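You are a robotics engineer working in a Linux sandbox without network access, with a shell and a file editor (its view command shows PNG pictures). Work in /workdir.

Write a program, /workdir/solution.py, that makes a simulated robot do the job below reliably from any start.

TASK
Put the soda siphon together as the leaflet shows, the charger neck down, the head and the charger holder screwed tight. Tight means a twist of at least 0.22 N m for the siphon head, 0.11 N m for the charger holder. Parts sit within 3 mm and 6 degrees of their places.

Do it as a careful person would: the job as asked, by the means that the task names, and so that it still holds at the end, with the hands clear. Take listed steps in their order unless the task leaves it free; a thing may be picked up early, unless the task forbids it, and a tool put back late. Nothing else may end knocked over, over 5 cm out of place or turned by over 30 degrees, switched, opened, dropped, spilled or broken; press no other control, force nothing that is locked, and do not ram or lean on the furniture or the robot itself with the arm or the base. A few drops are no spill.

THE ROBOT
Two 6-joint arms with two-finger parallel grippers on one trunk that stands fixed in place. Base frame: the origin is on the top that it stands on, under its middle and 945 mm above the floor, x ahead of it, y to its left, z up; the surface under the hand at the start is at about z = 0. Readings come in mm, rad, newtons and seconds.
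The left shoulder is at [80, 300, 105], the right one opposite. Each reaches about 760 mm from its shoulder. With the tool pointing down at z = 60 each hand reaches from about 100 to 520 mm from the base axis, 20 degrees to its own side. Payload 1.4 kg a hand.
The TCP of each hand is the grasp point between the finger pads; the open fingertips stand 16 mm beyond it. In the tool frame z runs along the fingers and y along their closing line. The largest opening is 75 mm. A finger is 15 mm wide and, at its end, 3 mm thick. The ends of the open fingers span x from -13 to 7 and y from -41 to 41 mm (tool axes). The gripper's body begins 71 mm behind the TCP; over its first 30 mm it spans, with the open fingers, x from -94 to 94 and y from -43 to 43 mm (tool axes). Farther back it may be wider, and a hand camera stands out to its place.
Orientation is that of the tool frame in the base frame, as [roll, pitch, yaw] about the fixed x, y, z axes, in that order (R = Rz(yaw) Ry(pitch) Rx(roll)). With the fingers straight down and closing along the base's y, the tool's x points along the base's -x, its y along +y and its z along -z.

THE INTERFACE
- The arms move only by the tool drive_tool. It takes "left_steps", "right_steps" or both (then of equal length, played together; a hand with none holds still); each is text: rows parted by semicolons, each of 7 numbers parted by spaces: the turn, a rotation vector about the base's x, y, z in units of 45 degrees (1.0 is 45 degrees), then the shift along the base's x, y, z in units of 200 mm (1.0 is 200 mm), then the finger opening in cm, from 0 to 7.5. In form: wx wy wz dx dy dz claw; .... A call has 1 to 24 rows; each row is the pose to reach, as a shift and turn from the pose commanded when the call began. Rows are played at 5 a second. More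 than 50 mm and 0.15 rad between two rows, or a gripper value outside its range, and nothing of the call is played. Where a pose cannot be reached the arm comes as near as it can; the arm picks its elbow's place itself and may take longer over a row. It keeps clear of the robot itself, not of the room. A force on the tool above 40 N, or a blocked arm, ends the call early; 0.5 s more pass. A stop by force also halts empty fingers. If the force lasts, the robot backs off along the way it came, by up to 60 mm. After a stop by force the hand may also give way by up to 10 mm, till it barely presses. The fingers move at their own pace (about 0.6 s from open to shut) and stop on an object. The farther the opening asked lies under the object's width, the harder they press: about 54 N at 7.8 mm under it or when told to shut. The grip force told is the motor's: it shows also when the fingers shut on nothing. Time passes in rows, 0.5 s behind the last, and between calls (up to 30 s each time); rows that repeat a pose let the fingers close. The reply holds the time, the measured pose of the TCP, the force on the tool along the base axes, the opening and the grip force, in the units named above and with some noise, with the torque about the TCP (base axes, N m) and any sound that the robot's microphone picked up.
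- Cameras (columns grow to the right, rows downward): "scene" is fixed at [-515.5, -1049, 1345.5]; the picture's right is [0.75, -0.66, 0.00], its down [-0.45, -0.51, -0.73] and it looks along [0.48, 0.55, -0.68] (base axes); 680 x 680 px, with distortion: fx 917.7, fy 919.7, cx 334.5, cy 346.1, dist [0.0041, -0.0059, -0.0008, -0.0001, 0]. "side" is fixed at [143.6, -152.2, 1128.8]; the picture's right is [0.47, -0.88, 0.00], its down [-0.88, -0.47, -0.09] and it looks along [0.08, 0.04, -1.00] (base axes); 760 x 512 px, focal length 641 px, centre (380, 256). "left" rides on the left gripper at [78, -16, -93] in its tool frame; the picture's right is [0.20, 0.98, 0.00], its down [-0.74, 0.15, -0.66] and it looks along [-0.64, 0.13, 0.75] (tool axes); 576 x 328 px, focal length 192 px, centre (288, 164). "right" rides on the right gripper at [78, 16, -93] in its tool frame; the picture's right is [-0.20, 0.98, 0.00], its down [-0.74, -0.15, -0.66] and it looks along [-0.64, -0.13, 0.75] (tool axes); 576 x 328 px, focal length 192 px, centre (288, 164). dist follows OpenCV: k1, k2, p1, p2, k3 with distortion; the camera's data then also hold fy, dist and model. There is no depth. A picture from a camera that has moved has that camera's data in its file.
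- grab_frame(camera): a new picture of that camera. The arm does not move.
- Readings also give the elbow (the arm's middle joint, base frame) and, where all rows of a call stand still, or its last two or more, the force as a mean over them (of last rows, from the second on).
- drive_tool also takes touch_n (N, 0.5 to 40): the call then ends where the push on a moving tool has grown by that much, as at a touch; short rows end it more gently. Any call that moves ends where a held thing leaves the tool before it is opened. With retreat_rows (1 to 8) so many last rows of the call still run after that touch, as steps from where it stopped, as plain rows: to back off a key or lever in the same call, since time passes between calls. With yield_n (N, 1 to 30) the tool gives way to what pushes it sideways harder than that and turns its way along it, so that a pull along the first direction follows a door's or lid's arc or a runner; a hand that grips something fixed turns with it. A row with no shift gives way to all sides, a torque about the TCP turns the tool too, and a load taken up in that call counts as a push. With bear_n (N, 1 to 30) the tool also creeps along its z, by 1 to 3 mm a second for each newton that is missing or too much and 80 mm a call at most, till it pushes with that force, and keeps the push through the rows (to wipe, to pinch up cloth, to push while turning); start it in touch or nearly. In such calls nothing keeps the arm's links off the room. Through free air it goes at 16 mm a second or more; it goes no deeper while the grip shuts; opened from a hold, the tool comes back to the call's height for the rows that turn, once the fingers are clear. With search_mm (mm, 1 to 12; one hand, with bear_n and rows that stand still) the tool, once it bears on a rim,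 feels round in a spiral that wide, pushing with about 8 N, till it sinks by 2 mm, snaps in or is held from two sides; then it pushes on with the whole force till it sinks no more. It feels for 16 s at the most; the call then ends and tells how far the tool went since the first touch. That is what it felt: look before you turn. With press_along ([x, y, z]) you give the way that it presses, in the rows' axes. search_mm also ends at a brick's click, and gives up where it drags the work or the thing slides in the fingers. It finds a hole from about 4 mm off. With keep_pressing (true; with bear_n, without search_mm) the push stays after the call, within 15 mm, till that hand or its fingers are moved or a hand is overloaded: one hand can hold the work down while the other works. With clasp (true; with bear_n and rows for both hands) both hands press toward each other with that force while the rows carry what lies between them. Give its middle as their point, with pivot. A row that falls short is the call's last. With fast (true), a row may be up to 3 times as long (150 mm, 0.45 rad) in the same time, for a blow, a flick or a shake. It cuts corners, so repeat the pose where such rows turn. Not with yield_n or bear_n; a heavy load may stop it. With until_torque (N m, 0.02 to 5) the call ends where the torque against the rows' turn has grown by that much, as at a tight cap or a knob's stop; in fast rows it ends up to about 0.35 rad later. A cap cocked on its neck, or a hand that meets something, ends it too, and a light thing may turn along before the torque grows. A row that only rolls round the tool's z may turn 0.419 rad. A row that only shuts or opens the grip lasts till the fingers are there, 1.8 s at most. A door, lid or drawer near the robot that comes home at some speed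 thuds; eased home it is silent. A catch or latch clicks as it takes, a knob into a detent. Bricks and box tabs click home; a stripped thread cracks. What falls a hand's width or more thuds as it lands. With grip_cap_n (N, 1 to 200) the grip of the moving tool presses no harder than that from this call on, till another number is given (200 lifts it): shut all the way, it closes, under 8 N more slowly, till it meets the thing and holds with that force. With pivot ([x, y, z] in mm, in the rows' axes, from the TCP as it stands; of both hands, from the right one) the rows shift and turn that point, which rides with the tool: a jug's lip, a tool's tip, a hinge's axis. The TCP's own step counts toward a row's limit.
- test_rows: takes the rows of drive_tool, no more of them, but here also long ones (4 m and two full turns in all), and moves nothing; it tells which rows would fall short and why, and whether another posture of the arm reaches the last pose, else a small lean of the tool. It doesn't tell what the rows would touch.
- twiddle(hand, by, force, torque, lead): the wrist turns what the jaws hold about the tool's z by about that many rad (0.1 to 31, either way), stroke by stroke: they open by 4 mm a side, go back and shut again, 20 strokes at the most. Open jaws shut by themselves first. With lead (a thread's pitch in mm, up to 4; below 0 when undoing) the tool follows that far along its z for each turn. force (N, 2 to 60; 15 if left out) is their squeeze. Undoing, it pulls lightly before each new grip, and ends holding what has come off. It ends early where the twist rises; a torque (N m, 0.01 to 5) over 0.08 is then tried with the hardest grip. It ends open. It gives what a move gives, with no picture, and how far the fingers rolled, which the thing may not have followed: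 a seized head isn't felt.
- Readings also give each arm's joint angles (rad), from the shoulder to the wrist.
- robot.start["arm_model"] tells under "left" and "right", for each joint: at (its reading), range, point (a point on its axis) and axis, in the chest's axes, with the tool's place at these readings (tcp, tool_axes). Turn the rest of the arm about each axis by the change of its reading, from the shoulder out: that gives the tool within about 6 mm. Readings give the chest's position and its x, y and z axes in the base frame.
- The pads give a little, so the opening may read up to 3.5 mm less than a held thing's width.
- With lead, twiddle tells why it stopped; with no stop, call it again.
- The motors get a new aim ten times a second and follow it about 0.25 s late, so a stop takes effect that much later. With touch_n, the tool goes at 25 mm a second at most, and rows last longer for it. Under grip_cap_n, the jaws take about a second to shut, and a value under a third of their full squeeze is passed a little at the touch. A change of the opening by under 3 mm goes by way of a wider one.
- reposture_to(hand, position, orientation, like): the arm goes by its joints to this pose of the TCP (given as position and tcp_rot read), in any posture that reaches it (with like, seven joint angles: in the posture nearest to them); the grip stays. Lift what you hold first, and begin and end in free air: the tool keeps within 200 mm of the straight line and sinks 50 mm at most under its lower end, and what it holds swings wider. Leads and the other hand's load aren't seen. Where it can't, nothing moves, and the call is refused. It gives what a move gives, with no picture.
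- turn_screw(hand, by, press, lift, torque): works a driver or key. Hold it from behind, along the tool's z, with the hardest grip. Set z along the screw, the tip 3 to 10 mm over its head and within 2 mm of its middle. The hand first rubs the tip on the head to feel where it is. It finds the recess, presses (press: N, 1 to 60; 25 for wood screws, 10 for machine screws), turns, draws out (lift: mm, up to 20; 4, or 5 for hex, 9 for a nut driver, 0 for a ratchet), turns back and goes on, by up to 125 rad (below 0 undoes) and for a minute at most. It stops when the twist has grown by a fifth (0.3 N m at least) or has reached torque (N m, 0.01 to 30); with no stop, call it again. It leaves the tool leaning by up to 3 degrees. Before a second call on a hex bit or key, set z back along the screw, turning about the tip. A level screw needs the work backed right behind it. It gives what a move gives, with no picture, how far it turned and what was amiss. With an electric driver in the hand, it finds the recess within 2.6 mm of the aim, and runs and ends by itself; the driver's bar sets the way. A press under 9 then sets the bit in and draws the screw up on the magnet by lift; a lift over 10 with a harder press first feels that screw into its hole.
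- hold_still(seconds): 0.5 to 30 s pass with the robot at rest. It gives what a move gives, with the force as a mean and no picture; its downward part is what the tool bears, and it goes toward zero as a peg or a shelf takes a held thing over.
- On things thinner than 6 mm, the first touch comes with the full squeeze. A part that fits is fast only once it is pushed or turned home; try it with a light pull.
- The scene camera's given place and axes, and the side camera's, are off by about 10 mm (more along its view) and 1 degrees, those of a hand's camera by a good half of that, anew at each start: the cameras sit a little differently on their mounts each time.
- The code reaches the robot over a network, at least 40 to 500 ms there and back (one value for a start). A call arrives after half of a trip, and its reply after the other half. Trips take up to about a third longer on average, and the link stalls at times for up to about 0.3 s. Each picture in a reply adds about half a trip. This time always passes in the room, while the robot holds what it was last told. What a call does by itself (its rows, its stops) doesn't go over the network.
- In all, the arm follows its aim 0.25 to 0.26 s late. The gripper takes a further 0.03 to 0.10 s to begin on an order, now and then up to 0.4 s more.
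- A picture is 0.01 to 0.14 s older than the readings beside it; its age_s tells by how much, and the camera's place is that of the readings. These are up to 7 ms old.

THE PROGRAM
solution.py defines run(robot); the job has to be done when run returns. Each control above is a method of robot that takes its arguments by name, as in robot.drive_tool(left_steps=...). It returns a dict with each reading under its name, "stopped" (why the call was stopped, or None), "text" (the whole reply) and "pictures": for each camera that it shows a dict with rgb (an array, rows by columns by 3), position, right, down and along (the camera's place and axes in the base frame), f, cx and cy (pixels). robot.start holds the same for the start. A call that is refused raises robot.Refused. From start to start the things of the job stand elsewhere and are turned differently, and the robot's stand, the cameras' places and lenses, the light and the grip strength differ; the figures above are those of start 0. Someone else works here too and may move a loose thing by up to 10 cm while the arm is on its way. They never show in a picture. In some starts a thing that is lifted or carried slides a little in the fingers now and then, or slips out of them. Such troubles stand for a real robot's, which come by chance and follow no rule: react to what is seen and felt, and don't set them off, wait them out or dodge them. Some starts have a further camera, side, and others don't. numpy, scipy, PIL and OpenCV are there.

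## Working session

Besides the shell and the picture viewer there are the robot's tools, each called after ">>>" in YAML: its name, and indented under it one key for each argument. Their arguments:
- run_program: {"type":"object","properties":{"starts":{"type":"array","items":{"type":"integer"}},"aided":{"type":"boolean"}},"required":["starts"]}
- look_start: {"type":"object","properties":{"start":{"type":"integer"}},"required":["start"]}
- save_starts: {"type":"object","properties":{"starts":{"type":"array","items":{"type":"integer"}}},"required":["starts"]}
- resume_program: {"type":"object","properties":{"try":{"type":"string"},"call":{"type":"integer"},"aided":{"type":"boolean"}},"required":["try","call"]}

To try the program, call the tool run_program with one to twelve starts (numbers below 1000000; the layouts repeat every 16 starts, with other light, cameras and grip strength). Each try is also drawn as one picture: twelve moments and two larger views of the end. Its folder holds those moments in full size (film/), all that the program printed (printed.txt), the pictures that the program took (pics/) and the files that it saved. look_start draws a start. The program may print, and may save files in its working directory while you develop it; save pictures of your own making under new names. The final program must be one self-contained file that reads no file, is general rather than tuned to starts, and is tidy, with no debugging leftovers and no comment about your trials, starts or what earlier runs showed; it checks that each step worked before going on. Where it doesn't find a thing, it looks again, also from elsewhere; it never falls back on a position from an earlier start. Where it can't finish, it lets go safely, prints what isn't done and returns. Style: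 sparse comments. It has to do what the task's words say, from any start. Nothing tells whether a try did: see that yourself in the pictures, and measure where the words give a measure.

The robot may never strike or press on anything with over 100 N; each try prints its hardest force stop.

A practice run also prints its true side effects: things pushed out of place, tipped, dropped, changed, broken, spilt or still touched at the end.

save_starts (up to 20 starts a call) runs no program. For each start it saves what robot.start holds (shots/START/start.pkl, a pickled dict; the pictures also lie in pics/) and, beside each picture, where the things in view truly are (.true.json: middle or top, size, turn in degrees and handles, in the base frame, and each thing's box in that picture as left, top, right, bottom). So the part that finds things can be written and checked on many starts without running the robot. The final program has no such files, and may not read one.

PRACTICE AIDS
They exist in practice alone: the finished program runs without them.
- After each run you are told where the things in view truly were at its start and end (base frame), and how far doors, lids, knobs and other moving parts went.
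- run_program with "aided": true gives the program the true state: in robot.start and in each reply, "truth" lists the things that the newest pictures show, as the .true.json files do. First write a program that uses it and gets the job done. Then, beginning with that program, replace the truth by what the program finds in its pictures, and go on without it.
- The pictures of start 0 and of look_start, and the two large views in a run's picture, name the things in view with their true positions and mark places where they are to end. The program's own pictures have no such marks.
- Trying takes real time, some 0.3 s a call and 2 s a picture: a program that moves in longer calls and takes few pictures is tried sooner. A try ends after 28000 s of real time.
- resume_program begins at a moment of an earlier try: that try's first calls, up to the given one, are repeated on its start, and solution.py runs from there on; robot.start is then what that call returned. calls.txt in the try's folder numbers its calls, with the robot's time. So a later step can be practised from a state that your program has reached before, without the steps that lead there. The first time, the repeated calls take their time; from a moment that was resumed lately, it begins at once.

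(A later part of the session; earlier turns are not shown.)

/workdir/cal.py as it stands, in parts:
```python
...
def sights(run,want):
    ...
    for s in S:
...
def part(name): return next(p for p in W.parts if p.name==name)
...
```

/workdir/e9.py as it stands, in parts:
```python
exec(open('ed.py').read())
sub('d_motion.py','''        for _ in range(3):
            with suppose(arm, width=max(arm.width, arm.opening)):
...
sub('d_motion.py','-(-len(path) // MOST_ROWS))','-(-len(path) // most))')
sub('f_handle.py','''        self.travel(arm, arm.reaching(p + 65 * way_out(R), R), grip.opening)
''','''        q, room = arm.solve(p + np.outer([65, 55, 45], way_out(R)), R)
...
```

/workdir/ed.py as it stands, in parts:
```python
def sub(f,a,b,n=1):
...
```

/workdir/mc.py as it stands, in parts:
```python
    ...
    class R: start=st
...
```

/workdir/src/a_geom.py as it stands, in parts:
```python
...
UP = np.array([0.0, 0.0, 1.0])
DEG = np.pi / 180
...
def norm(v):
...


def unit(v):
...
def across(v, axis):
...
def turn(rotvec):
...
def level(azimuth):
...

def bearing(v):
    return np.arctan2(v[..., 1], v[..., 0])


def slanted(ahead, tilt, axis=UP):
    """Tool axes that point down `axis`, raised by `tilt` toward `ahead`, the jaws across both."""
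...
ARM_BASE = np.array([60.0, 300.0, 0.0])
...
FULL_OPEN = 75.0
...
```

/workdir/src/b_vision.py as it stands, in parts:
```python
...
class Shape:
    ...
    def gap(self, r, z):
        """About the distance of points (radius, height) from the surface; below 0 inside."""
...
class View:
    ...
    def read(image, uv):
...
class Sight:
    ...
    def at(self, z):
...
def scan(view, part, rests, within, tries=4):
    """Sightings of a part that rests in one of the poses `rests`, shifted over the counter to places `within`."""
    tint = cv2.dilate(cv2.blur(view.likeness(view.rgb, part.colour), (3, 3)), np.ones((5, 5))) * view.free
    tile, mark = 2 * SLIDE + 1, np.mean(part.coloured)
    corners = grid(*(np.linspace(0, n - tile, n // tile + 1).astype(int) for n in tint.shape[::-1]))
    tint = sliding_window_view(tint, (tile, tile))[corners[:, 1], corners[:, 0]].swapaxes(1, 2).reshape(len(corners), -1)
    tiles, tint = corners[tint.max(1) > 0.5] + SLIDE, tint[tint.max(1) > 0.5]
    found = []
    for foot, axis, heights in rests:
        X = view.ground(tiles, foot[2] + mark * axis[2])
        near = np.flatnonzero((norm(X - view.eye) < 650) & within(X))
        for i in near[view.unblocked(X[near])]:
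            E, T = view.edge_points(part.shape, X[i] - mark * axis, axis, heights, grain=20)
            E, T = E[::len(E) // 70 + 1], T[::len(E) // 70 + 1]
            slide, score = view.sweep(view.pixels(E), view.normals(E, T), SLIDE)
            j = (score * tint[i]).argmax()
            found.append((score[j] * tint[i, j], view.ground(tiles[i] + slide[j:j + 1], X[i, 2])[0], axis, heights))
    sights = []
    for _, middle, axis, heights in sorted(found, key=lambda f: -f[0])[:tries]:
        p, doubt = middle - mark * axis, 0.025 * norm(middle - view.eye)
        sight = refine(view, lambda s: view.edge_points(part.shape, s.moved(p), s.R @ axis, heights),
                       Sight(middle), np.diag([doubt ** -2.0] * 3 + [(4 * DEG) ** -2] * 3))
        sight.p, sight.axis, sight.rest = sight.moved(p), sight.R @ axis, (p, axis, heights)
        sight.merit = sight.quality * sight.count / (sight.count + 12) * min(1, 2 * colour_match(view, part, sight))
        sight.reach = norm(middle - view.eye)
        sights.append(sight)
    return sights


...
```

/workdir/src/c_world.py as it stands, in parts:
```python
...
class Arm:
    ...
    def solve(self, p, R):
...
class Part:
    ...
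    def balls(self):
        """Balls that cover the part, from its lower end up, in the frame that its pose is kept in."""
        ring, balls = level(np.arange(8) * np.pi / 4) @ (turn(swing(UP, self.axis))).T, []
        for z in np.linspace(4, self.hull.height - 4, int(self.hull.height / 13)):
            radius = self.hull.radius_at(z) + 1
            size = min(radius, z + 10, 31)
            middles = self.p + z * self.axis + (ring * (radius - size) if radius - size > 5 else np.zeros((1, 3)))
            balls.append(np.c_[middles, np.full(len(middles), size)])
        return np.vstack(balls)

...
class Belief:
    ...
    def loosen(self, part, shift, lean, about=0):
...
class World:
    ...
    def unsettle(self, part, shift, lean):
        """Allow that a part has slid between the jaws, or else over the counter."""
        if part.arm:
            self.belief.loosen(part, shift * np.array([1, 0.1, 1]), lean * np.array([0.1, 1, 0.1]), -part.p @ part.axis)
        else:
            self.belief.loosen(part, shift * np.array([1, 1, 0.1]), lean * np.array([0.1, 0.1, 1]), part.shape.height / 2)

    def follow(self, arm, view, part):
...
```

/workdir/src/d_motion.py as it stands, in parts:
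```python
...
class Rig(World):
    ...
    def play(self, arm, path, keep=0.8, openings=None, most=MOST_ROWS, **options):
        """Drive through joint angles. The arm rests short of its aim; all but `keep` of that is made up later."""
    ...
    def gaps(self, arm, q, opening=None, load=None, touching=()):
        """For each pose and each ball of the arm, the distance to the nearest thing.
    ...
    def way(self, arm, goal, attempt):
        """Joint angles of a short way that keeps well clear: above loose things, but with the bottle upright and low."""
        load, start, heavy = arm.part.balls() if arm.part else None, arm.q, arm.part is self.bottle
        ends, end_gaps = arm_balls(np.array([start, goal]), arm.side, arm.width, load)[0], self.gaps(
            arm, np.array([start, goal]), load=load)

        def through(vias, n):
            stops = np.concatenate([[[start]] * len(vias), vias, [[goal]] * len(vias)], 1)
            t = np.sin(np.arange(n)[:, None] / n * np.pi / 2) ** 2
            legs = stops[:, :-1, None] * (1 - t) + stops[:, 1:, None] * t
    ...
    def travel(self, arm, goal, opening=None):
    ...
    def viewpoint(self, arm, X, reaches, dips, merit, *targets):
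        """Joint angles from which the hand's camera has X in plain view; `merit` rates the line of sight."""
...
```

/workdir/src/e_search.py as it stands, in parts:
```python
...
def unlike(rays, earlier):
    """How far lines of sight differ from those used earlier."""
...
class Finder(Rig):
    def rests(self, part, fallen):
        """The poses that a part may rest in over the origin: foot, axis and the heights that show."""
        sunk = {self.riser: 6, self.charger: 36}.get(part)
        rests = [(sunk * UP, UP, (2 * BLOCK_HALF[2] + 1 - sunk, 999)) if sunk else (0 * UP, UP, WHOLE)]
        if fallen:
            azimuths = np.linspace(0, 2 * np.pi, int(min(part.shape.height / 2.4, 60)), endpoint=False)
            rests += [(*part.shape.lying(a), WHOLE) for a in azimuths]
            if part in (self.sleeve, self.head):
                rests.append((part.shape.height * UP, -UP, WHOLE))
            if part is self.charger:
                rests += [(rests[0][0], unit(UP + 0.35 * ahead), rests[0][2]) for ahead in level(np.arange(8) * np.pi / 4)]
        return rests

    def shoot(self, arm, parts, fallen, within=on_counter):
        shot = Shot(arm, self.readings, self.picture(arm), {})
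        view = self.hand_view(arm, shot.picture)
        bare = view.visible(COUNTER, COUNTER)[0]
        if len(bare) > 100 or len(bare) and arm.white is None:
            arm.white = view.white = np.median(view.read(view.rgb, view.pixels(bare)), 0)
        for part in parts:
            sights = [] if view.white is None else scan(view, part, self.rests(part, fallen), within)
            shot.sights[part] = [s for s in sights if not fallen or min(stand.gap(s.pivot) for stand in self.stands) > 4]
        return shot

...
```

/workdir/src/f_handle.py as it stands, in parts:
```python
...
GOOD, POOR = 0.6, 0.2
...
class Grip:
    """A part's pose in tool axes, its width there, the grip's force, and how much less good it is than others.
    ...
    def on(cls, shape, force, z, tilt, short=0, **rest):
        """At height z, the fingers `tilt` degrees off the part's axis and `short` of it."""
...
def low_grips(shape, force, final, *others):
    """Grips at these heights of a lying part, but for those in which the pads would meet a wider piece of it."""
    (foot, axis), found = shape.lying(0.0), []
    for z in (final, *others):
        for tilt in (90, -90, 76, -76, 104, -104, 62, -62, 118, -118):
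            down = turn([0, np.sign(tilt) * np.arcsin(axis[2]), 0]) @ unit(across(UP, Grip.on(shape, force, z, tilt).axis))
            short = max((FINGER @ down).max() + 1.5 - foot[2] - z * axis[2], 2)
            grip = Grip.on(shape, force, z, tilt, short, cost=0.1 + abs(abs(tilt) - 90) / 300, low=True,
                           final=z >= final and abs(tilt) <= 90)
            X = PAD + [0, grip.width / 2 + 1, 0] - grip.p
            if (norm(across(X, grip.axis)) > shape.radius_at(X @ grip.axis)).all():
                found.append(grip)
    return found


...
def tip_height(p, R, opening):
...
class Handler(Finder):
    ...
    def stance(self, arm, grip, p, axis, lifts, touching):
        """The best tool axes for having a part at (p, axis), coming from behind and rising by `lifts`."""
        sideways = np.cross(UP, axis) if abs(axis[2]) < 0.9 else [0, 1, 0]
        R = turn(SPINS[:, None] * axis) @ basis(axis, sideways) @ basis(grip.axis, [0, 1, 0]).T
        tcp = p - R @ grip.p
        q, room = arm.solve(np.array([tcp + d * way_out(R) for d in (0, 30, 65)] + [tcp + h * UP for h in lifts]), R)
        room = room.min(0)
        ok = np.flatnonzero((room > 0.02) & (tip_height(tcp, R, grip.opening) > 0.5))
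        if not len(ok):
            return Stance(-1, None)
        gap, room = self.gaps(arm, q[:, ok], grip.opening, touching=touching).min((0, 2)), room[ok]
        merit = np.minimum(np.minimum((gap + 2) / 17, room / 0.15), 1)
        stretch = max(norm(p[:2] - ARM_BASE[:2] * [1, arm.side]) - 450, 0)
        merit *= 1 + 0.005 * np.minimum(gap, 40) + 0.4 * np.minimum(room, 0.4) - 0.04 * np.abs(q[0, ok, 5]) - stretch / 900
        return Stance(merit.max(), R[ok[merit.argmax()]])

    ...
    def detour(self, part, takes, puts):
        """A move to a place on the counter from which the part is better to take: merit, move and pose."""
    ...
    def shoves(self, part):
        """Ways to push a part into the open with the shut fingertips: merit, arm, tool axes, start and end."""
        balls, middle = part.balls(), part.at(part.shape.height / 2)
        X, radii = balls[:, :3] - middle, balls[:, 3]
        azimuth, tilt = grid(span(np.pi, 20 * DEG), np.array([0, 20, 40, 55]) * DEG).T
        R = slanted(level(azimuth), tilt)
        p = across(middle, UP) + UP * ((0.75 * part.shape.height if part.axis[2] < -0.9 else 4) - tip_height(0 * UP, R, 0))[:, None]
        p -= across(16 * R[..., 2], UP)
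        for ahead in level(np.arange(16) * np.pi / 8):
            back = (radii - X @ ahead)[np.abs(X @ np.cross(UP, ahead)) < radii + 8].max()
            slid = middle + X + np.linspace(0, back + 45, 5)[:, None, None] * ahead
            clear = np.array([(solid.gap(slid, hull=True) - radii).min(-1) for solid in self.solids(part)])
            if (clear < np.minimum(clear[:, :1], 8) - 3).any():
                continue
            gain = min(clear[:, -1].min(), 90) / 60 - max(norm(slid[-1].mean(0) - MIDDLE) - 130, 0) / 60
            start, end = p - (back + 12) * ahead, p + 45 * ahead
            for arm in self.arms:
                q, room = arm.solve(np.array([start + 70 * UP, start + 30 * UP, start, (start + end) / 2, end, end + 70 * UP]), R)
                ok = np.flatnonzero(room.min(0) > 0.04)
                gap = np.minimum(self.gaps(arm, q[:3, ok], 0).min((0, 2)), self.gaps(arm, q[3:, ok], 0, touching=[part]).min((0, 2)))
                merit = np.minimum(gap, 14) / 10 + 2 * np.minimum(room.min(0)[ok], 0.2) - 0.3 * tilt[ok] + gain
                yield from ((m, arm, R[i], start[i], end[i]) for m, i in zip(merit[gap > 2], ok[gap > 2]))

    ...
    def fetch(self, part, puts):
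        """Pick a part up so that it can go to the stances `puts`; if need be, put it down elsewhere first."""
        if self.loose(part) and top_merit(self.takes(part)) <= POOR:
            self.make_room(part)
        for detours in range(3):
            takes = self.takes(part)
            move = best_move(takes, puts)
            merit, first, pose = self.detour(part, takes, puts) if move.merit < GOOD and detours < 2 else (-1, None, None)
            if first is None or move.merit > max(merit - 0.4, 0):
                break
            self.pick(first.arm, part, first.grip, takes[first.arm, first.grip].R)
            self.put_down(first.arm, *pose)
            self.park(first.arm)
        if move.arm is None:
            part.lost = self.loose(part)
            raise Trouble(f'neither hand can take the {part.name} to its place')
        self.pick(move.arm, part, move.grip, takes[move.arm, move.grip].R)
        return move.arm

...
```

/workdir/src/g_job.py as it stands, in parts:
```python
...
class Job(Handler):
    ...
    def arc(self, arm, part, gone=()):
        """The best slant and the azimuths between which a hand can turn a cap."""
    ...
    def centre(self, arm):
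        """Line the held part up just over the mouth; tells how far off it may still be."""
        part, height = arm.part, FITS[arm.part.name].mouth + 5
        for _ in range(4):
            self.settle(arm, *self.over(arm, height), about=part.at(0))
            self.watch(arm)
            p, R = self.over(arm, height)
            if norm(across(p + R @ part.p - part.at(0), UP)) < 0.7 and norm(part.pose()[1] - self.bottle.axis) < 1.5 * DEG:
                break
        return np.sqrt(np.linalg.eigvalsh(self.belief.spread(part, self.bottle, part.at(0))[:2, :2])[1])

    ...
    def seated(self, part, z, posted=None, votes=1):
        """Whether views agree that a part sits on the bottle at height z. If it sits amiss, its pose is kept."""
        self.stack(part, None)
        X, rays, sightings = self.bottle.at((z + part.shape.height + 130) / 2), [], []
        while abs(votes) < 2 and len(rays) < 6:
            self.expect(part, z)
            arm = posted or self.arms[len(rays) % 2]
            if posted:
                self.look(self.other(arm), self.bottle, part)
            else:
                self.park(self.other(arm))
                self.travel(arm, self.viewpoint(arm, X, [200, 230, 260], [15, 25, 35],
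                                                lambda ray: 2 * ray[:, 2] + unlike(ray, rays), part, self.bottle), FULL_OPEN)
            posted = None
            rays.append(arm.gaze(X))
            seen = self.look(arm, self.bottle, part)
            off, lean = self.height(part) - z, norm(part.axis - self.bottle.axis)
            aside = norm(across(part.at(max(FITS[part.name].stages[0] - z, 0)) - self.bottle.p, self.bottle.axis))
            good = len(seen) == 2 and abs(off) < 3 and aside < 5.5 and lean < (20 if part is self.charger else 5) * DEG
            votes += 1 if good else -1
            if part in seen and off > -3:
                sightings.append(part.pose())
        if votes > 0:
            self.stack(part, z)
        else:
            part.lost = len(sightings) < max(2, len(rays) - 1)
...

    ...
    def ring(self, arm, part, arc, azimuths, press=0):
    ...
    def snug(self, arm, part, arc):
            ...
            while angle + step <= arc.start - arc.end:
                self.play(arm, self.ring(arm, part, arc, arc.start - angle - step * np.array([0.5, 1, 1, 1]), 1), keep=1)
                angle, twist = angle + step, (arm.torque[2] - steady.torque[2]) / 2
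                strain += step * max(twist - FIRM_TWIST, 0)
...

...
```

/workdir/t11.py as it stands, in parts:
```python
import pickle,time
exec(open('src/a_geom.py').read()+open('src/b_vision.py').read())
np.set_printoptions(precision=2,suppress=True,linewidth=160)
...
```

```bash
cd /workdir && cat > e10.py <<'E'
exec(open('ed.py').read())
sub('b_vision.py','''    tint = sliding_window_view(tint, (tile, tile))[corners[:, 1], corners[:, 0]].swapaxes(1, 2).reshape(len(corners), -1)
''','''    tint = sliding_window_view(tint.T, (tile, tile))[tuple(corners.T)].reshape(len(corners), -1)
''')
sub('c_world.py','''        if part.arm:
            self.belief.loosen(part, shift * np.array([1, 0.1, 1]), lean * np.array([0.1, 1, 0.1]), -part.p @ part.axis)
        else:
            self.belief.loosen(part, shift * np.array([1, 1, 0.1]), lean * np.array([0.1, 0.1, 1]), part.shape.height / 2)
''','''        normal, about = (np.array([0, 1, 0]), -part.p @ part.axis) if part.arm else (UP, part.shape.height / 2)
        self.belief.loosen(part, shift * (1 - 0.9 * normal), lean * (0.1 + 0.9 * normal), about)
''')
sub('d_motion.py','"""Joint angles of a short way that keeps well clear: above loose things, but with the bottle upright and low."""','"""Joint angles of a short way that keeps well clear and high; the bottle goes upright and low."""')
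sub('e_search.py','''                rests += [(rests[0][0], unit(UP + 0.35 * ahead), rests[0][2]) for ahead in level(np.arange(8) * np.pi / 4)]
''','''                rests += [(rests[0][0], unit(UP + 0.35 * ahead), rests[0][2]) for ahead in compass(8)]
''')
sub('a_geom.py','''def bearing(v):''','''def compass(n):
    return level(np.arange(n) * 2 * np.pi / n)


def bearing(v):''')
sub('c_world.py','level(np.arange(8) * np.pi / 4) @','compass(8) @')
sub('f_handle.py','level(np.arange(16) * np.pi / 8):','compass(16):')
sub('e_search.py','''            shot.sights[part] = [s for s in sights if not fallen or min(stand.gap(s.pivot) for stand in self.stands) > 4]
''','''            shot.sights[part] = [s for s in sights if not fallen or min(b.gap(s.pivot) for b in self.stands) > 4]
''')
sub('f_handle.py','''            down = turn([0, np.sign(tilt) * np.arcsin(axis[2]), 0]) @ unit(across(UP, Grip.on(shape, force, z, tilt).axis))
''','''            slope = turn([0, np.sign(tilt) * np.arcsin(axis[2]), 0])
            down = slope @ unit(across(UP, Grip.on(shape, force, z, tilt).axis))
''')
sub('f_handle.py','''        stretch = max(norm(p[:2] - ARM_BASE[:2] * [1, arm.side]) - 450, 0)
        merit *= 1 + 0.005 * np.minimum(gap, 40) + 0.4 * np.minimum(room, 0.4) - 0.04 * np.abs(q[0, ok, 5]) - stretch / 900
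''','''        strain = 0.04 * np.abs(q[0, ok, 5]) + max(norm(p[:2] - ARM_BASE[:2] * [1, arm.side]) - 450, 0) / 900
        merit *= 1 + 0.005 * np.minimum(gap, 40) + 0.4 * np.minimum(room, 0.4) - strain
''')
sub('f_handle.py','''        R = slanted(level(azimuth), tilt)
        p = across(middle, UP) + UP * ((0.75 * part.shape.height if part.axis[2] < -0.9 else 4) - tip_height(0 * UP, R, 0))[:, None]
        p -= across(16 * R[..., 2], UP)
''','''        R, height = slanted(level(azimuth), tilt), 0.75 * part.shape.height if part.axis[2] < -0.9 else 4
        p = across(middle - 16 * R[..., 2], UP) + np.outer(height - tip_height(0 * UP, R, 0), UP)
''')
sub('f_handle.py','''            start, end = p - (back + 12) * ahead, p + 45 * ahead
            for arm in self.arms:
                q, room = arm.solve(np.array([start + 70 * UP, start + 30 * UP, start, (start + end) / 2, end, end + 70 * UP]), R)
''','''            start, end = p - (back + 12) * ahead, p + 45 * ahead
            stops = np.array([start + 70 * UP, start + 30 * UP, start, (start + end) / 2, end, end + 70 * UP])
            for arm in self.arms:
                q, room = arm.solve(stops, R)
''')
sub('f_handle.py','''                gap = np.minimum(self.gaps(arm, q[:3, ok], 0).min((0, 2)), self.gaps(arm, q[3:, ok], 0, touching=[part]).min((0, 2)))
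''','''                gap = np.r_[self.gaps(arm, q[:3, ok], 0), self.gaps(arm, q[3:, ok], 0, touching=[part])].min((0, 2))
''')
sub('f_handle.py','''            merit, first, pose = self.detour(part, takes, puts) if move.merit < GOOD and detours < 2 else (-1, None, None)
            if first is None or''','''            if move.merit >= GOOD or detours == 2:
                break
            merit, first, pose = self.detour(part, takes, puts)
            if first is None or''')
sub('g_job.py','''            if norm(across(p + R @ part.p - part.at(0), UP)) < 0.7 and norm(part.pose()[1] - self.bottle.axis) < 1.5 * DEG:
''','''            foot, axis = part.pose()
            if norm(across(p + R @ part.p - foot, UP)) < 0.7 and norm(axis - self.bottle.axis) < 1.5 * DEG:
''')
sub('g_job.py','''                self.travel(arm, self.viewpoint(arm, X, [200, 230, 260], [15, 25, 35],
                                                lambda ray: 2 * ray[:, 2] + unlike(ray, rays), part, self.bottle), FULL_OPEN)
''','''                q = self.viewpoint(arm, X, [200, 230, 260], [15, 25, 35],
                                   lambda ray: 2 * ray[:, 2] + unlike(ray, rays), part, self.bottle)
                self.travel(arm, q, FULL_OPEN)
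''')
sub('g_job.py','''                self.play(arm, self.ring(arm, part, arc, arc.start - angle - step * np.array([0.5, 1, 1, 1]), 1), keep=1)
''','''                azimuths = arc.start - angle - step * np.array([0.5, 1, 1, 1])
                self.play(arm, self.ring(arm, part, arc, azimuths, 1), keep=1)
''')
E
python3 e10.py; python3 - <<'E'
import numpy as np
from numpy.lib.stride_tricks import sliding_window_view as s
t=np.random.rand(40,60); c=np.array([[0,0],[7,3],[30,12]])
print(np.array_equal(s(t,(5,5))[c[:,1],c[:,0]].swapaxes(1,2).reshape(3,-1), s(t.T,(5,5))[tuple(c.T)].reshape(3,-1)))
E
./mk.sh; sed -n 80,200p mock.py; OMP_NUM_THREADS=1 timeout 500 python3 mc3.py 130 | tail -12
```

```text
True
                    f=FITS[part.name]; floor=f.rest if a.inside or norm((tip-b.p)[:2])<(5 if f.thread else 1.6) else f.mouth; a.inside=max(tip[2],floor)<f.mouth-.5
                if tip[2]<floor: a.read=inverse(p+UP*(floor-tip[2]),R,a.side,0)[0]
                for e in s.ev:
                    if e=='drop:'+KEY[part.name] and rng.uniform()<.12:
                        s.ev.remove(e); s.release(a); a.width=0; a.cmd=forward(a.read,a.side); return s.reply('stopped in row 3: the held thing left the tool')
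                    if e=='slide:'+KEY[part.name] and rng.uniform()<.1: s.ev.remove(e); T=turn([0,5*DEG,0]); part.p=T@part.p+[2,0,2]; part.axis=T@part.axis
            if a.on is not None and a.on in s.seat:
                c=a.on; th=FITS[c.name].thread; s.turned[c]=min(s.turned[c]+((az0-bearing(-a.pose()[1][:,0]))/DEG+180)%360-180,1080+17); tw=max(s.turned[c]-1080,0)*.03
                s.tz[a],s.tz[w.other(a)]=tw,-tw; s.twist[c.name]=round(max(s.twist.get(c.name,0),tw),2); s.seat[c]=FITS[c.name].rest-min(s.turned[c],1080)/360*th.pitch
                if w.other(a).on is not b: s.hits['unheld']=dev_n()
            tcp,Rt=a.pose()
            for e in list(s.ev):
                if e[:4] in('move','topp'):
                    o=getattr(w,e.split(':')[1])
                    if norm(o.at(o.shape.height)-tcp)<90:
                        s.ev.remove(e); xy=o.p[:2]+level(rng.uniform(0,6.28))[:2]*90
                        if e[0]=='t': s.lay(o,xy)
                        else: o.p=np.r_[xy,0]; print('   mock: moved',o.name,xy.round())
            if op>a.width:
                if a.part: s.release(a)
                if a.on in s.turned: s.turned[a.on]=min(s.turned[a.on],1080)
                a.on=None; a.width=op; s.tz={x:0 for x in s.tz}
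            elif not a.part and a.on is None and op<a.width:
                was=a.width; a.width=op
                for o in sorted(w.parts,key=lambda o:-o.shape.radius_at(np.clip((tcp-o.at(0))@o.axis,0,o.shape.height-3))):
                    z=(tcp-o.at(0))@o.pose()[1]; g=Rt.T@(o.at(z)-tcp); r=float(o.shape.radius_at(min(z,o.shape.height-3)))
                    if op<2*r and 0<z<o.shape.height+11 and abs(g[1])+r<was/2+1 and norm(g[[0,2]])<15:
                        a.width=2*r-1.2
                        if abs(g[1])>3: s.hits['offcentre '+o.name]=(g.round(1).tolist(),dev_n())
                        if o in s.seat and FITS[o.name].thread and w.other(a).on is b or o is b and kw.get('grip_cap_n')==40 and z<130 and len(s.seat)>2: a.on=o
                        else: ax=unit(Rt.T@o.axis*[1,0,1]); o.p,o.axis,o.arm,a.part=g*[1,0,1]-z*ax,ax,a,o; a.inside=s.seat.pop(o,None) is not None
                        break
            for o,z in s.seat.items(): o.p,o.axis=b.at(z),b.pose()[1]
            X,rad=arm_balls(a.q,a.side,a.width)
            def hit(n,g):
                if g<0 and g<s.hits.get(n,(0,))[0]: s.hits[n]=(round(g,1),dev_n())
            for o in w.solids(a.part,w.stands[a is w.right]):
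                g=o.gap(X,hull=True)-rad; near=isinstance(o,Part) and norm(across(tcp-o.at(0),o.pose()[1]))<45; nm=getattr(o,'name','box')
                hit(f'{a.name} {nm}',g[:-16].min() if near else g.min())
                if a.part and o not in s.seat and o is not b and not(o is w.block and a.part.at(0)[2]<53): L=a.part.balls(); hit(f'load {nm}',(o.gap(tcp+L[:,:3]@Rt.T)-L[:,3]).min()+3)
            hit('arms',(ball_gap(X,np.vstack([w.other(a).balls(),MAST]))-rad).min()); hit('table',(tcp+np.vstack(finger_corners(a.width))@Rt.T)[:,2].min()); hit('table body',(X[:-16,2]-rad[:-16]).min())
        return s.reply(stop)
def dev_n(): return DEV.n
_D=Dev
def Dev(r):
    global DEV; DEV=_D(r); DEV.keep=lambda *a:0; return DEV
m=Mock(); t=time.time(); import io,contextlib; buf=io.StringIO()
with contextlib.redirect_stdout(buf): run(m)
print(N,SEED,EV,'seated',len(m.seat),m.twist,'hits',m.hits,f'sim {m.t:.0f} calls {DEV.n} cpu {time.time()-t:.0f}','unused',m.ev); print(''.join('     '+l+'\n' for l in buf.getvalue().split('\n') if l and 'is in place' not in l),end='')
import resource; print("maxrss",resource.getrusage(resource.RUSAGE_SELF).ru_maxrss//1024)
41 15 riser tube [208.8 251.2   9.3] block 0 -0.29 5 m-1.40 left az80 tilt0 [191.  233.4  21.4] [240.6 283.   21.4] -> 1.28 0.4s
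48 2 charger [239.6  55.8   9. ] block 0 0.16 82 m1.91 right az140 tilt40 [282.9  84.6  22. ] [215.7  17.4  22. ] -> 1.27 0.7s
67 6 siphon head [510.6 -63.5  22.6] leaflet 1 -1.00 NO SHOVE 0.23178601264953613
72 7 siphon head [ 611.  -298.7   22.6] leaflet 0 -1.00 NO SHOVE 0.1497821807861328
101 2 riser tube [205.6 234.6   9.3] block 0 -0.57 1 m-1.09 left az-80 tilt40 [180.2 234.9  22. ] [245.4 261.9  22. ] -> 1.28 0.3s
102 2 siphon head [159.7 257.   22.6] block 0 -0.35 NO SHOVE 0.11682653427124023
127 8 siphon head [ 392.1 -194.8   22.6] charger holder 16 0.19 9 m-1.31 right az80 tilt0 [ 414.1 -141.7   21.4] [ 374.9 -236.4   21.4] -> 1.26 0.2s
128 8 charger [230.5 294.8   9. ] block 10 -0.40 18 m-0.12 left az40 tilt0 [195.1 330.2  21.4] [262.3 263.   21.4] -> -0.14 0.3s
     again 36 m0.99 left az-80 tilt40 [247.3 286.4  22. ] [314.5 219.2  22. ] -> 1.24 0.3s
Counter({np.True_: 5, False: 3})
```

```bash
cd /workdir && cat src/[a-z]_*.py > solution.py && cp solution.py final_020.py && python3 -c "import ast;ast.parse(open('solution.py').read())" && awk 'length>120' solution.py | wc -l; grep -n "^# ---" -B3 solution.py | head -40
```

```text
0
99-    return np.arange(-n, n + 1) * float(step)
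100-
101-
102:# ---------------------------------------------------------------- the arm's build
--
206-    return (np.sqrt(np.abs(squared)) - balls[:, 3]).min(-1)
207-
208-
209:# ---------------------------------------------------------------- round parts in pictures
--
580-    return refine(view, lambda s: (s.moved(X), T @ s.R.T), sight, prior)
581-
582-
583:# ---------------------------------------------------------------- what is where
--
871-        return seen
872-
873-
874:# ---------------------------------------------------------------- moving about
--
1121-            self.travel(arm, self.parked(arm), FULL_OPEN)
1122-
1123-
1124:# ---------------------------------------------------------------- finding things
--
1309-            self.find_block(shots, part)
1310-
1311-
1312:# ---------------------------------------------------------------- picking up and putting down
--
1666-        self.park(*self.arms)
1667-
1668-
1669:# ---------------------------------------------------------------- the siphon
```

>>> run_program:
  starts: [228,229,230,231,232,233,234,235,236,237]

```text
start 228: the program ran to its end; ended at 692 s after 460 calls; force stops 0; side effects: none; picture: runs/020_start228/film.png
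truly, at the start (base frame, mm): siphon bottle middle [244.0, -1.0, 90.0], turned -156.0 degrees; measuring sleeve middle [313.0, 121.0, 30.0], turned 167.0 degrees; riser tube middle [422.0, 216.0, 91.0], turned -86.0 degrees; gas charger middle [424.0, 168.0, 68.0], turned -86.0 degrees; siphon head middle [361.0, -64.0, 32.0], turned -113.0 degrees; charger holder middle [270.0, -137.0, 33.0], turned 24.0 degrees; parts block middle [420.0, 218.0, 26.0], turned -86.0 degrees; leaflet middle [530.0, -171.0, 133.0], turned -88.0 degrees; round tray middle [270.0, -650.0, 12.0], turned -90.0 degrees; napkin caddy middle [725.0, 415.0, -59.0], turned -90.0 degrees
truly, at the end (base frame, mm): siphon bottle middle [242.0, 0.0, 90.0], turned -165.0 degrees; riser tube middle [243.0, 1.0, 114.0], turned -140.0 degrees; gas charger middle [243.0, 1.0, 249.0], turned -125.0 degrees; siphon head middle [245.0, 2.0, 203.0], turned -159.0 degrees; charger holder middle [242.0, 0.0, 257.0], turned 82.0 degrees; parts block middle [420.0, 218.0, 26.0], turned -86.0 degrees; leaflet middle [530.0, -171.0, 133.0], turned -88.0 degrees; round tray middle [270.0, -650.0, 12.0], turned -90.0 degrees
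The measuring sleeve is in place.
The riser tube is in place.
The siphon head is in place.
The charger is in place.
The charger holder is in place.

start 229: the program ran to its end; ended at 971 s after 572 calls; force stops 0; side effects: none; picture: runs/020_start229/film.png
truly, at the start (base frame, mm): siphon bottle middle [164.0, -60.0, 90.0], turned 83.0 degrees; measuring sleeve middle [92.0, 107.0, 30.0], turned 114.0 degrees; riser tube middle [327.0, 188.0, 91.0], turned -59.0 degrees; gas charger middle [353.0, 146.0, 68.0], turned -59.0 degrees; siphon head middle [65.0, -164.0, 32.0], turned 27.0 degrees; charger holder middle [215.0, -265.0, 33.0], turned 168.0 degrees; leaflet middle [446.0, -255.0, 133.0], turned -77.0 degrees; parts block middle [327.0, 188.0, 26.0], turned -59.0 degrees; napkin caddy middle [675.0, 315.0, -59.0], turned -90.0 degrees; short straw middle [656.0, 475.0, -52.0], turned -75.0 degrees; short straw middle [658.0, 483.0, -53.0], turned -73.0 degrees; short straw middle [674.0, 476.0, -51.0], turned -82.0 degrees; short straw middle [663.0, 491.0, -51.0], turned -62.0 degrees; short straw middle [660.0, 500.0, -51.0], turned -52.0 degrees; straw caddy middle [690.0, 530.0, -70.0], turned -90.0 degrees; glass jar middle [813.0, 293.0, 10.0], turned -70.0 degrees
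truly, at the end (base frame, mm): siphon bottle middle [261.0, 28.0, 90.0], turned 106.0 degrees; measuring sleeve middle [260.0, 28.0, 159.0], turned 108.0 degrees; riser tube middle [261.0, 28.0, 114.0], turned -89.0 degrees; gas charger middle [260.0, 28.0, 249.0], turned -83.0 degrees; siphon head middle [260.0, 25.0, 203.0], turned 71.0 degrees; charger holder middle [261.0, 28.0, 257.0], turned -171.0 degrees; leaflet middle [446.0, -255.0, 133.0], turned -77.0 degrees; parts block middle [327.0, 188.0, 26.0], turned -59.0 degrees
The measuring sleeve is in place.
The riser tube is in place.
The siphon head is in place.
The charger is in place.
The charger holder is in place.

start 230: the program ran to its end; ended at 963 s after 568 calls; force stops 0; side effects: none; picture: runs/020_start230/film.png
truly, at the start (base frame, mm): siphon bottle middle [302.0, -42.0, 90.0], turned -67.0 degrees; measuring sleeve middle [180.0, -35.0, 30.0], turned 97.0 degrees; riser tube middle [171.0, 149.0, 91.0], turned -80.0 degrees; gas charger middle [179.0, 100.0, 68.0], turned -80.0 degrees; siphon head middle [127.0, -171.0, 32.0], turned -93.0 degrees; charger holder middle [266.0, -225.0, 33.0], turned 151.0 degrees; leaflet middle [479.0, -286.0, 133.0], turned -87.0 degrees; parts block middle [171.0, 149.0, 26.0], turned -80.0 degrees; napkin caddy middle [675.0, 365.0, -59.0], turned -90.0 degrees; short straw middle [656.0, 525.0, -52.0], turned -75.0 degrees; short straw middle [674.0, 526.0, -51.0], turned -82.0 degrees; short straw middle [663.0, 541.0, -51.0], turned -62.0 degrees; short straw middle [660.0, 550.0, -51.0], turned -52.0 degrees; short straw middle [676.0, 569.0, -53.0], turned -68.0 degrees; bar spoon middle [803.0, 352.0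, -9.0], turned 59.0 degrees; bar spoon middle [800.0, 345.0, -10.0], turned 89.0 degrees
truly, at the end (base frame, mm): siphon bottle middle [302.0, -42.0, 90.0], turned -68.0 degrees; measuring sleeve middle [302.0, -42.0, 159.0], turned 104.0 degrees; riser tube middle [302.0, -43.0, 114.0], turned -115.0 degrees; gas charger middle [303.0, -42.0, 249.0], turned -111.0 degrees; siphon head middle [300.0, -45.0, 203.0], turned 50.0 degrees; charger holder middle [302.0, -42.0, 257.0], turned -10.0 degrees; leaflet middle [479.0, -286.0, 133.0], turned -87.0 degrees; parts block middle [171.0, 149.0, 26.0], turned -80.0 degrees
The measuring sleeve is in place.
The riser tube is in place.
Working on the siphon head: the siphon head is not where it was.
Working on the siphon head: the siphon head slipped out of the right hand.
The siphon head is in place.
The charger is in place.
Working on the charger holder: the charger holder is not where it was.
The charger holder is in place.

start 231: the program ran to its end; ended at 677 s after 432 calls; force stops 0; side effects: none; picture: runs/020_start231/film.png
truly, at the start (base frame, mm): siphon bottle middle [359.0, -106.0, 90.0], turned 162.0 degrees; measuring sleeve middle [308.0, 19.0, 30.0], turned 73.0 degrees; riser tube middle [399.0, 188.0, 91.0], turned -66.0 degrees; gas charger middle [419.0, 142.0, 68.0], turned -66.0 degrees; siphon head middle [378.0, -259.0, 32.0], turned 95.0 degrees; charger holder middle [309.0, -218.0, 33.0], turned 124.0 degrees; parts block middle [399.0, 188.0, 26.0], turned -66.0 degrees; leaflet middle [553.0, -214.0, 133.0], turned -88.0 degrees; napkin caddy middle [725.0, 365.0, -59.0], turned -90.0 degrees; short straw middle [706.0, 525.0, -52.0], turned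 -75.0 degrees; short straw middle [708.0, 533.0, -53.0], turned -73.0 degrees; round tray middle [270.0, -700.0, 12.0], turned -90.0 degrees
truly, at the end (base frame, mm): siphon bottle middle [355.0, -108.0, 90.0], turned 151.0 degrees; measuring sleeve middle [355.0, -108.0, 159.0], turned 50.0 degrees; riser tube middle [356.0, -108.0, 114.0], turned -115.0 degrees; gas charger middle [355.0, -108.0, 249.0], turned -115.0 degrees; siphon head middle [356.0, -111.0, 203.0], turned 103.0 degrees; charger holder middle [355.0, -108.0, 257.0], turned 100.0 degrees; parts block middle [399.0, 188.0, 26.0], turned -66.0 degrees; leaflet middle [553.0, -214.0, 133.0], turned -88.0 degrees
The measuring sleeve is in place.
The riser tube is in place.
The siphon head is in place.
The charger is in place.
The charger holder is in place.

start 232: the program ran to its end; ended at 1288 s after 579 calls; force stops 4, the hardest at 45 N; side effects: none; picture: runs/020_start232/film.png
truly, at the start (base frame, mm): siphon bottle middle [284.0, -38.0, 90.0], turned -19.0 degrees; measuring sleeve middle [236.0, 350.0, 30.0], turned 17.0 degrees; riser tube middle [223.0, 218.0, 91.0], turned -65.0 degrees; gas charger middle [255.0, 181.0, 68.0], turned -52.0 degrees; siphon head middle [255.0, -250.0, 32.0], turned -77.0 degrees; charger holder middle [349.0, -160.0, 33.0], turned 104.0 degrees; leaflet middle [543.0, -256.0, 133.0], turned -89.0 degrees; parts block middle [224.0, 220.0, 26.0], turned -52.0 degrees; napkin caddy middle [725.0, 365.0, -59.0], turned -90.0 degrees; round tray middle [270.0, -700.0, 12.0], turned -90.0 degrees
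truly, at the end (base frame, mm): siphon bottle middle [334.0, -166.0, 33.0], turned 33.0 degrees; measuring sleeve middle [313.0, -8.0, 15.0], turned 157.0 degrees; riser tube middle [333.0, 39.0, 14.0], turned -23.0 degrees; gas charger middle [255.0, 181.0, 68.0], turned -52.0 degrees; siphon head middle [250.0, -253.0, 32.0], turned -75.0 degrees; charger holder middle [401.0, -131.0, 33.0], turned 103.0 degrees; parts block middle [224.0, 220.0, 26.0], turned -52.0 degrees; leaflet middle [543.0, -256.0, 133.0], turned -89.0 degrees
The measuring sleeve is in place.
Working on the riser tube: the riser tube does not go in.
Working on the riser tube: stopped in row 7 (right hand): the force on the tool passed its limit at 41 N (the readings are from after the stop); the commanded pose is now the measured one.
Working on the riser tube: stopped in row 4 (right hand): the force on the tool passed its limit at 44 N (the readings are from after the stop); the commanded pose is now the measured one.
Working on the riser tube: stopped in row 7 (right hand): the force on the tool passed its limit at 45 N (the readings are from after the stop); the commanded pose is now the measured one.
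Working on the riser tube: the riser tube did not stay where it was put.
Working on the riser tube: the measuring sleeve has come off.
Working on the measuring sleeve: stopped in row 4 (right hand): the force on the tool passed its limit at 40 N (the readings are from after the stop); the commanded pose is now the measured one.
Working on the measuring sleeve: the right hand does not get round the measuring sleeve.
Working on the measuring sleeve: the measuring sleeve does not sit right.
Working on the measuring sleeve: the bottle is not where it was.
Working on the measuring sleeve: the bottle slipped out of the right hand.
Working on the measuring sleeve: the right hand does not get round the bottle.
Working on the measuring sleeve: no clear way for the right arm.
Working on the measuring sleeve: no clear way for the right arm.
Working on the measuring sleeve: no clear way for the right arm.
Working on the measuring sleeve: no clear way for the right arm.
Working on the measuring sleeve: no clear way for the right arm.
Working on the measuring sleeve: no clear way for the right arm.
Not done: measuring sleeve, riser tube, siphon head, charger, charger holder.

start 233: the program ran to its end; ended at 762 s after 491 calls; force stops 0; side effects: none; picture: runs/020_start233/film.png
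truly, at the start (base frame, mm): siphon bottle middle [317.0, 21.0, 90.0], turned 40.0 degrees; measuring sleeve middle [143.0, 109.0, 30.0], turned -176.0 degrees; riser tube middle [339.0, 183.0, 91.0], turned -119.0 degrees; gas charger middle [314.0, 140.0, 68.0], turned -119.0 degrees; siphon head middle [132.0, -58.0, 32.0], turned 104.0 degrees; charger holder middle [349.0, -144.0, 33.0], turned 3.0 degrees; parts block middle [339.0, 183.0, 26.0], turned -119.0 degrees; leaflet middle [541.0, -218.0, 133.0], turned -89.0 degrees; round tray middle [270.0, -650.0, 12.0], turned -90.0 degrees; napkin caddy middle [725.0, 415.0, -59.0], turned -90.0 degrees; short straw middle [706.0, 575.0, -52.0], turned -75.0 degrees
truly, at the end (base frame, mm): siphon bottle middle [317.0, 21.0, 90.0], turned 39.0 degrees; measuring sleeve middle [317.0, 21.0, 159.0], turned 178.0 degrees; riser tube middle [317.0, 21.0, 114.0], turned -142.0 degrees; gas charger middle [317.0, 21.0, 249.0], turned -137.0 degrees; siphon head middle [320.0, 20.0, 203.0], turned 149.0 degrees; charger holder middle [317.0, 21.0, 257.0], turned 45.0 degrees; parts block middle [339.0, 183.0, 26.0], turned -119.0 degrees; leaflet middle [541.0, -218.0, 133.0], turned -89.0 degrees; round tray middle [270.0, -650.0, 12.0], turned -90.0 degrees
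The measuring sleeve is in place.
The riser tube is in place.
The siphon head is in place.
The charger is in place.
The charger holder is in place.

start 234: the program ran to its end; ended at 900 s after 556 calls; force stops 0; side effects: none; picture: runs/020_start234/film.png
truly, at the start (base frame, mm): siphon bottle middle [261.0, 61.0, 90.0], turned -7.0 degrees; measuring sleeve middle [235.0, 206.0, 30.0], turned -28.0 degrees; riser tube middle [140.0, 171.0, 91.0], turned -105.0 degrees; gas charger middle [127.0, 123.0, 68.0], turned -105.0 degrees; siphon head middle [190.0, -81.0, 32.0], turned -73.0 degrees; charger holder middle [171.0, -256.0, 33.0], turned -90.0 degrees; leaflet middle [440.0, -178.0, 133.0], turned -93.0 degrees; parts block middle [140.0, 171.0, 26.0], turned -105.0 degrees; napkin caddy middle [625.0, 365.0, -59.0], turned -90.0 degrees; glass jar middle [763.0, 343.0, 10.0], turned -70.0 degrees; straw caddy middle [640.0, 580.0, -70.0], turned -90.0 degrees; round tray middle [170.0, -700.0, 12.0], turned -90.0 degrees
truly, at the end (base frame, mm): siphon bottle middle [263.0, 57.0, 90.0], turned -14.0 degrees; measuring sleeve middle [263.0, 56.0, 159.0], turned -14.0 degrees; riser tube middle [263.0, 55.0, 114.0], turned -135.0 degrees; gas charger middle [264.0, 56.0, 249.0], turned -129.0 degrees; siphon head middle [261.0, 54.0, 203.0], turned 50.0 degrees; charger holder middle [263.0, 57.0, 257.0], turned -61.0 degrees; leaflet middle [440.0, -178.0, 133.0], turned -93.0 degrees; parts block middle [140.0, 171.0, 26.0], turned -105.0 degrees
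The measuring sleeve is in place.
The riser tube is in place.
Working on the siphon head: the siphon head slipped out of the right hand.
The siphon head is in place.
The charger is in place.
The charger holder is in place.

start 235: the program ran to its end; ended at 1051 s after 645 calls; force stops 0; side effects: none; picture: runs/020_start235/film.png
truly, at the start (base frame, mm): siphon bottle middle [279.0, 202.0, 90.0], turned 16.0 degrees; measuring sleeve middle [336.0, 440.0, 30.0], turned 167.0 degrees; riser tube middle [442.0, 248.0, 91.0], turned -69.0 degrees; gas charger middle [460.0, 201.0, 68.0], turned -69.0 degrees; siphon head middle [164.0, -176.0, 32.0], turned 47.0 degrees; charger holder middle [280.0, 112.0, 33.0], turned 158.0 degrees; parts block middle [443.0, 248.0, 26.0], turned -69.0 degrees; leaflet middle [553.0, -101.0, 133.0], turned -89.0 degrees; round tray middle [270.0, -550.0, 12.0], turned -90.0 degrees
truly, at the end (base frame, mm): siphon bottle middle [326.0, 16.0, 90.0], turned -2.0 degrees; measuring sleeve middle [326.0, 16.0, 159.0], turned 87.0 degrees; riser tube middle [326.0, 16.0, 114.0], turned -100.0 degrees; gas charger middle [326.0, 16.0, 249.0], turned -95.0 degrees; siphon head middle [324.0, 13.0, 203.0], turned 60.0 degrees; charger holder middle [326.0, 16.0, 257.0], turned 122.0 degrees; parts block middle [442.0, 248.0, 26.0], turned -69.0 degrees; round tray middle [270.0, -550.0, 12.0], turned -90.0 degrees; leaflet middle [553.0, -101.0, 133.0], turned -89.0 degrees
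The measuring sleeve is in place.
The riser tube is in place.
The siphon head is in place.
The charger is in place.
The charger holder is in place.

start 236: the program ran to its end; ended at 831 s after 553 calls; force stops 0; side effects: none; picture: runs/020_start236/film.png
truly, at the start (base frame, mm): siphon bottle middle [329.0, 188.0, 90.0], turned 175.0 degrees; measuring sleeve middle [197.0, 359.0, 30.0], turned -82.0 degrees; riser tube middle [355.0, 365.0, 91.0], turned -93.0 degrees; gas charger middle [353.0, 315.0, 68.0], turned -93.0 degrees; siphon head middle [148.0, -113.0, 32.0], turned 35.0 degrees; charger holder middle [199.0, 103.0, 33.0], turned -47.0 degrees; leaflet middle [531.0, -137.0, 133.0], turned -94.0 degrees; round tray middle [270.0, -550.0, 12.0], turned -90.0 degrees; parts block middle [355.0, 365.0, 26.0], turned -93.0 degrees
truly, at the end (base frame, mm): siphon bottle middle [337.0, 195.0, 90.0], turned 156.0 degrees; measuring sleeve middle [337.0, 195.0, 159.0], turned -176.0 degrees; riser tube middle [337.0, 194.0, 114.0], turned -149.0 degrees; gas charger middle [336.0, 196.0, 249.0], turned -115.0 degrees; siphon head middle [335.0, 193.0, 203.0], turned 55.0 degrees; charger holder middle [337.0, 195.0, 257.0], turned -71.0 degrees; parts block middle [355.0, 365.0, 26.0], turned -93.0 degrees; round tray middle [270.0, -550.0, 12.0], turned -90.0 degrees; leaflet middle [531.0, -137.0, 133.0], turned -94.0 degrees
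The measuring sleeve is in place.
The riser tube is in place.
Working on the siphon head: the siphon head slipped out of the left hand.
Working on the siphon head: the siphon head slipped out of the left hand.
The siphon head is in place.
The charger is in place.
The charger holder is in place.

start 237: the program ran to its end; ended at 1458 s after 700 calls; force stops 0; side effects: none; picture: runs/020_start237/film.png
truly, at the start (base frame, mm): siphon bottle middle [139.0, 177.0, 90.0], turned -149.0 degrees; measuring sleeve middle [279.0, 100.0, 30.0], turned 178.0 degrees; riser tube middle [313.0, 293.0, 91.0], turned -85.0 degrees; gas charger middle [318.0, 243.0, 68.0], turned -85.0 degrees; siphon head middle [234.0, -90.0, 32.0], turned -166.0 degrees; charger holder middle [194.0, 47.0, 33.0], turned 46.0 degrees; parts block middle [314.0, 293.0, 26.0], turned -85.0 degrees; leaflet middle [460.0, -186.0, 133.0], turned -82.0 degrees; napkin caddy middle [675.0, 415.0, -59.0], turned -90.0 degrees; round tray middle [220.0, -650.0, 12.0], turned -90.0 degrees; short straw middle [656.0, 575.0, -52.0], turned -75.0 degrees; short straw middle [658.0, 583.0, -53.0], turned -73.0 degrees; short straw middle [674.0, 576.0, -51.0], turned -82.0 degrees; short straw middle [663.0, 591.0, -51.0], turned -62.0 degrees; short straw middle [682.0, 576.0, -50.0], turned -51.0 degrees; short straw middle [660.0, 600.0, -51.0], turned -52.0 degrees
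truly, at the end (base frame, mm): siphon bottle middle [372.0, 119.0, 90.0], turned 173.0 degrees; measuring sleeve middle [372.0, 119.0, 159.0], turned 26.0 degrees; riser tube middle [372.0, 119.0, 114.0], turned -131.0 degrees; gas charger middle [372.0, 119.0, 249.0], turned -121.0 degrees; siphon head middle [375.0, 120.0, 203.0], turned -174.0 degrees; charger holder middle [372.0, 119.0, 257.0], turned 41.0 degrees; parts block middle [314.0, 293.0, 26.0], turned -85.0 degrees; leaflet middle [460.0, -186.0, 133.0], turned -82.0 degrees; round tray middle [220.0, -650.0, 12.0], turned -90.0 degrees
Working on the measuring sleeve: the bottle slipped out of the right hand.
Working on the measuring sleeve: the measuring sleeve slipped out of the left hand.
Working on the measuring sleeve: the measuring sleeve slipped out of the left hand.
The measuring sleeve is in place.
The riser tube is in place.
The siphon head is in place.
The charger is in place.
The charger holder is in place.
```

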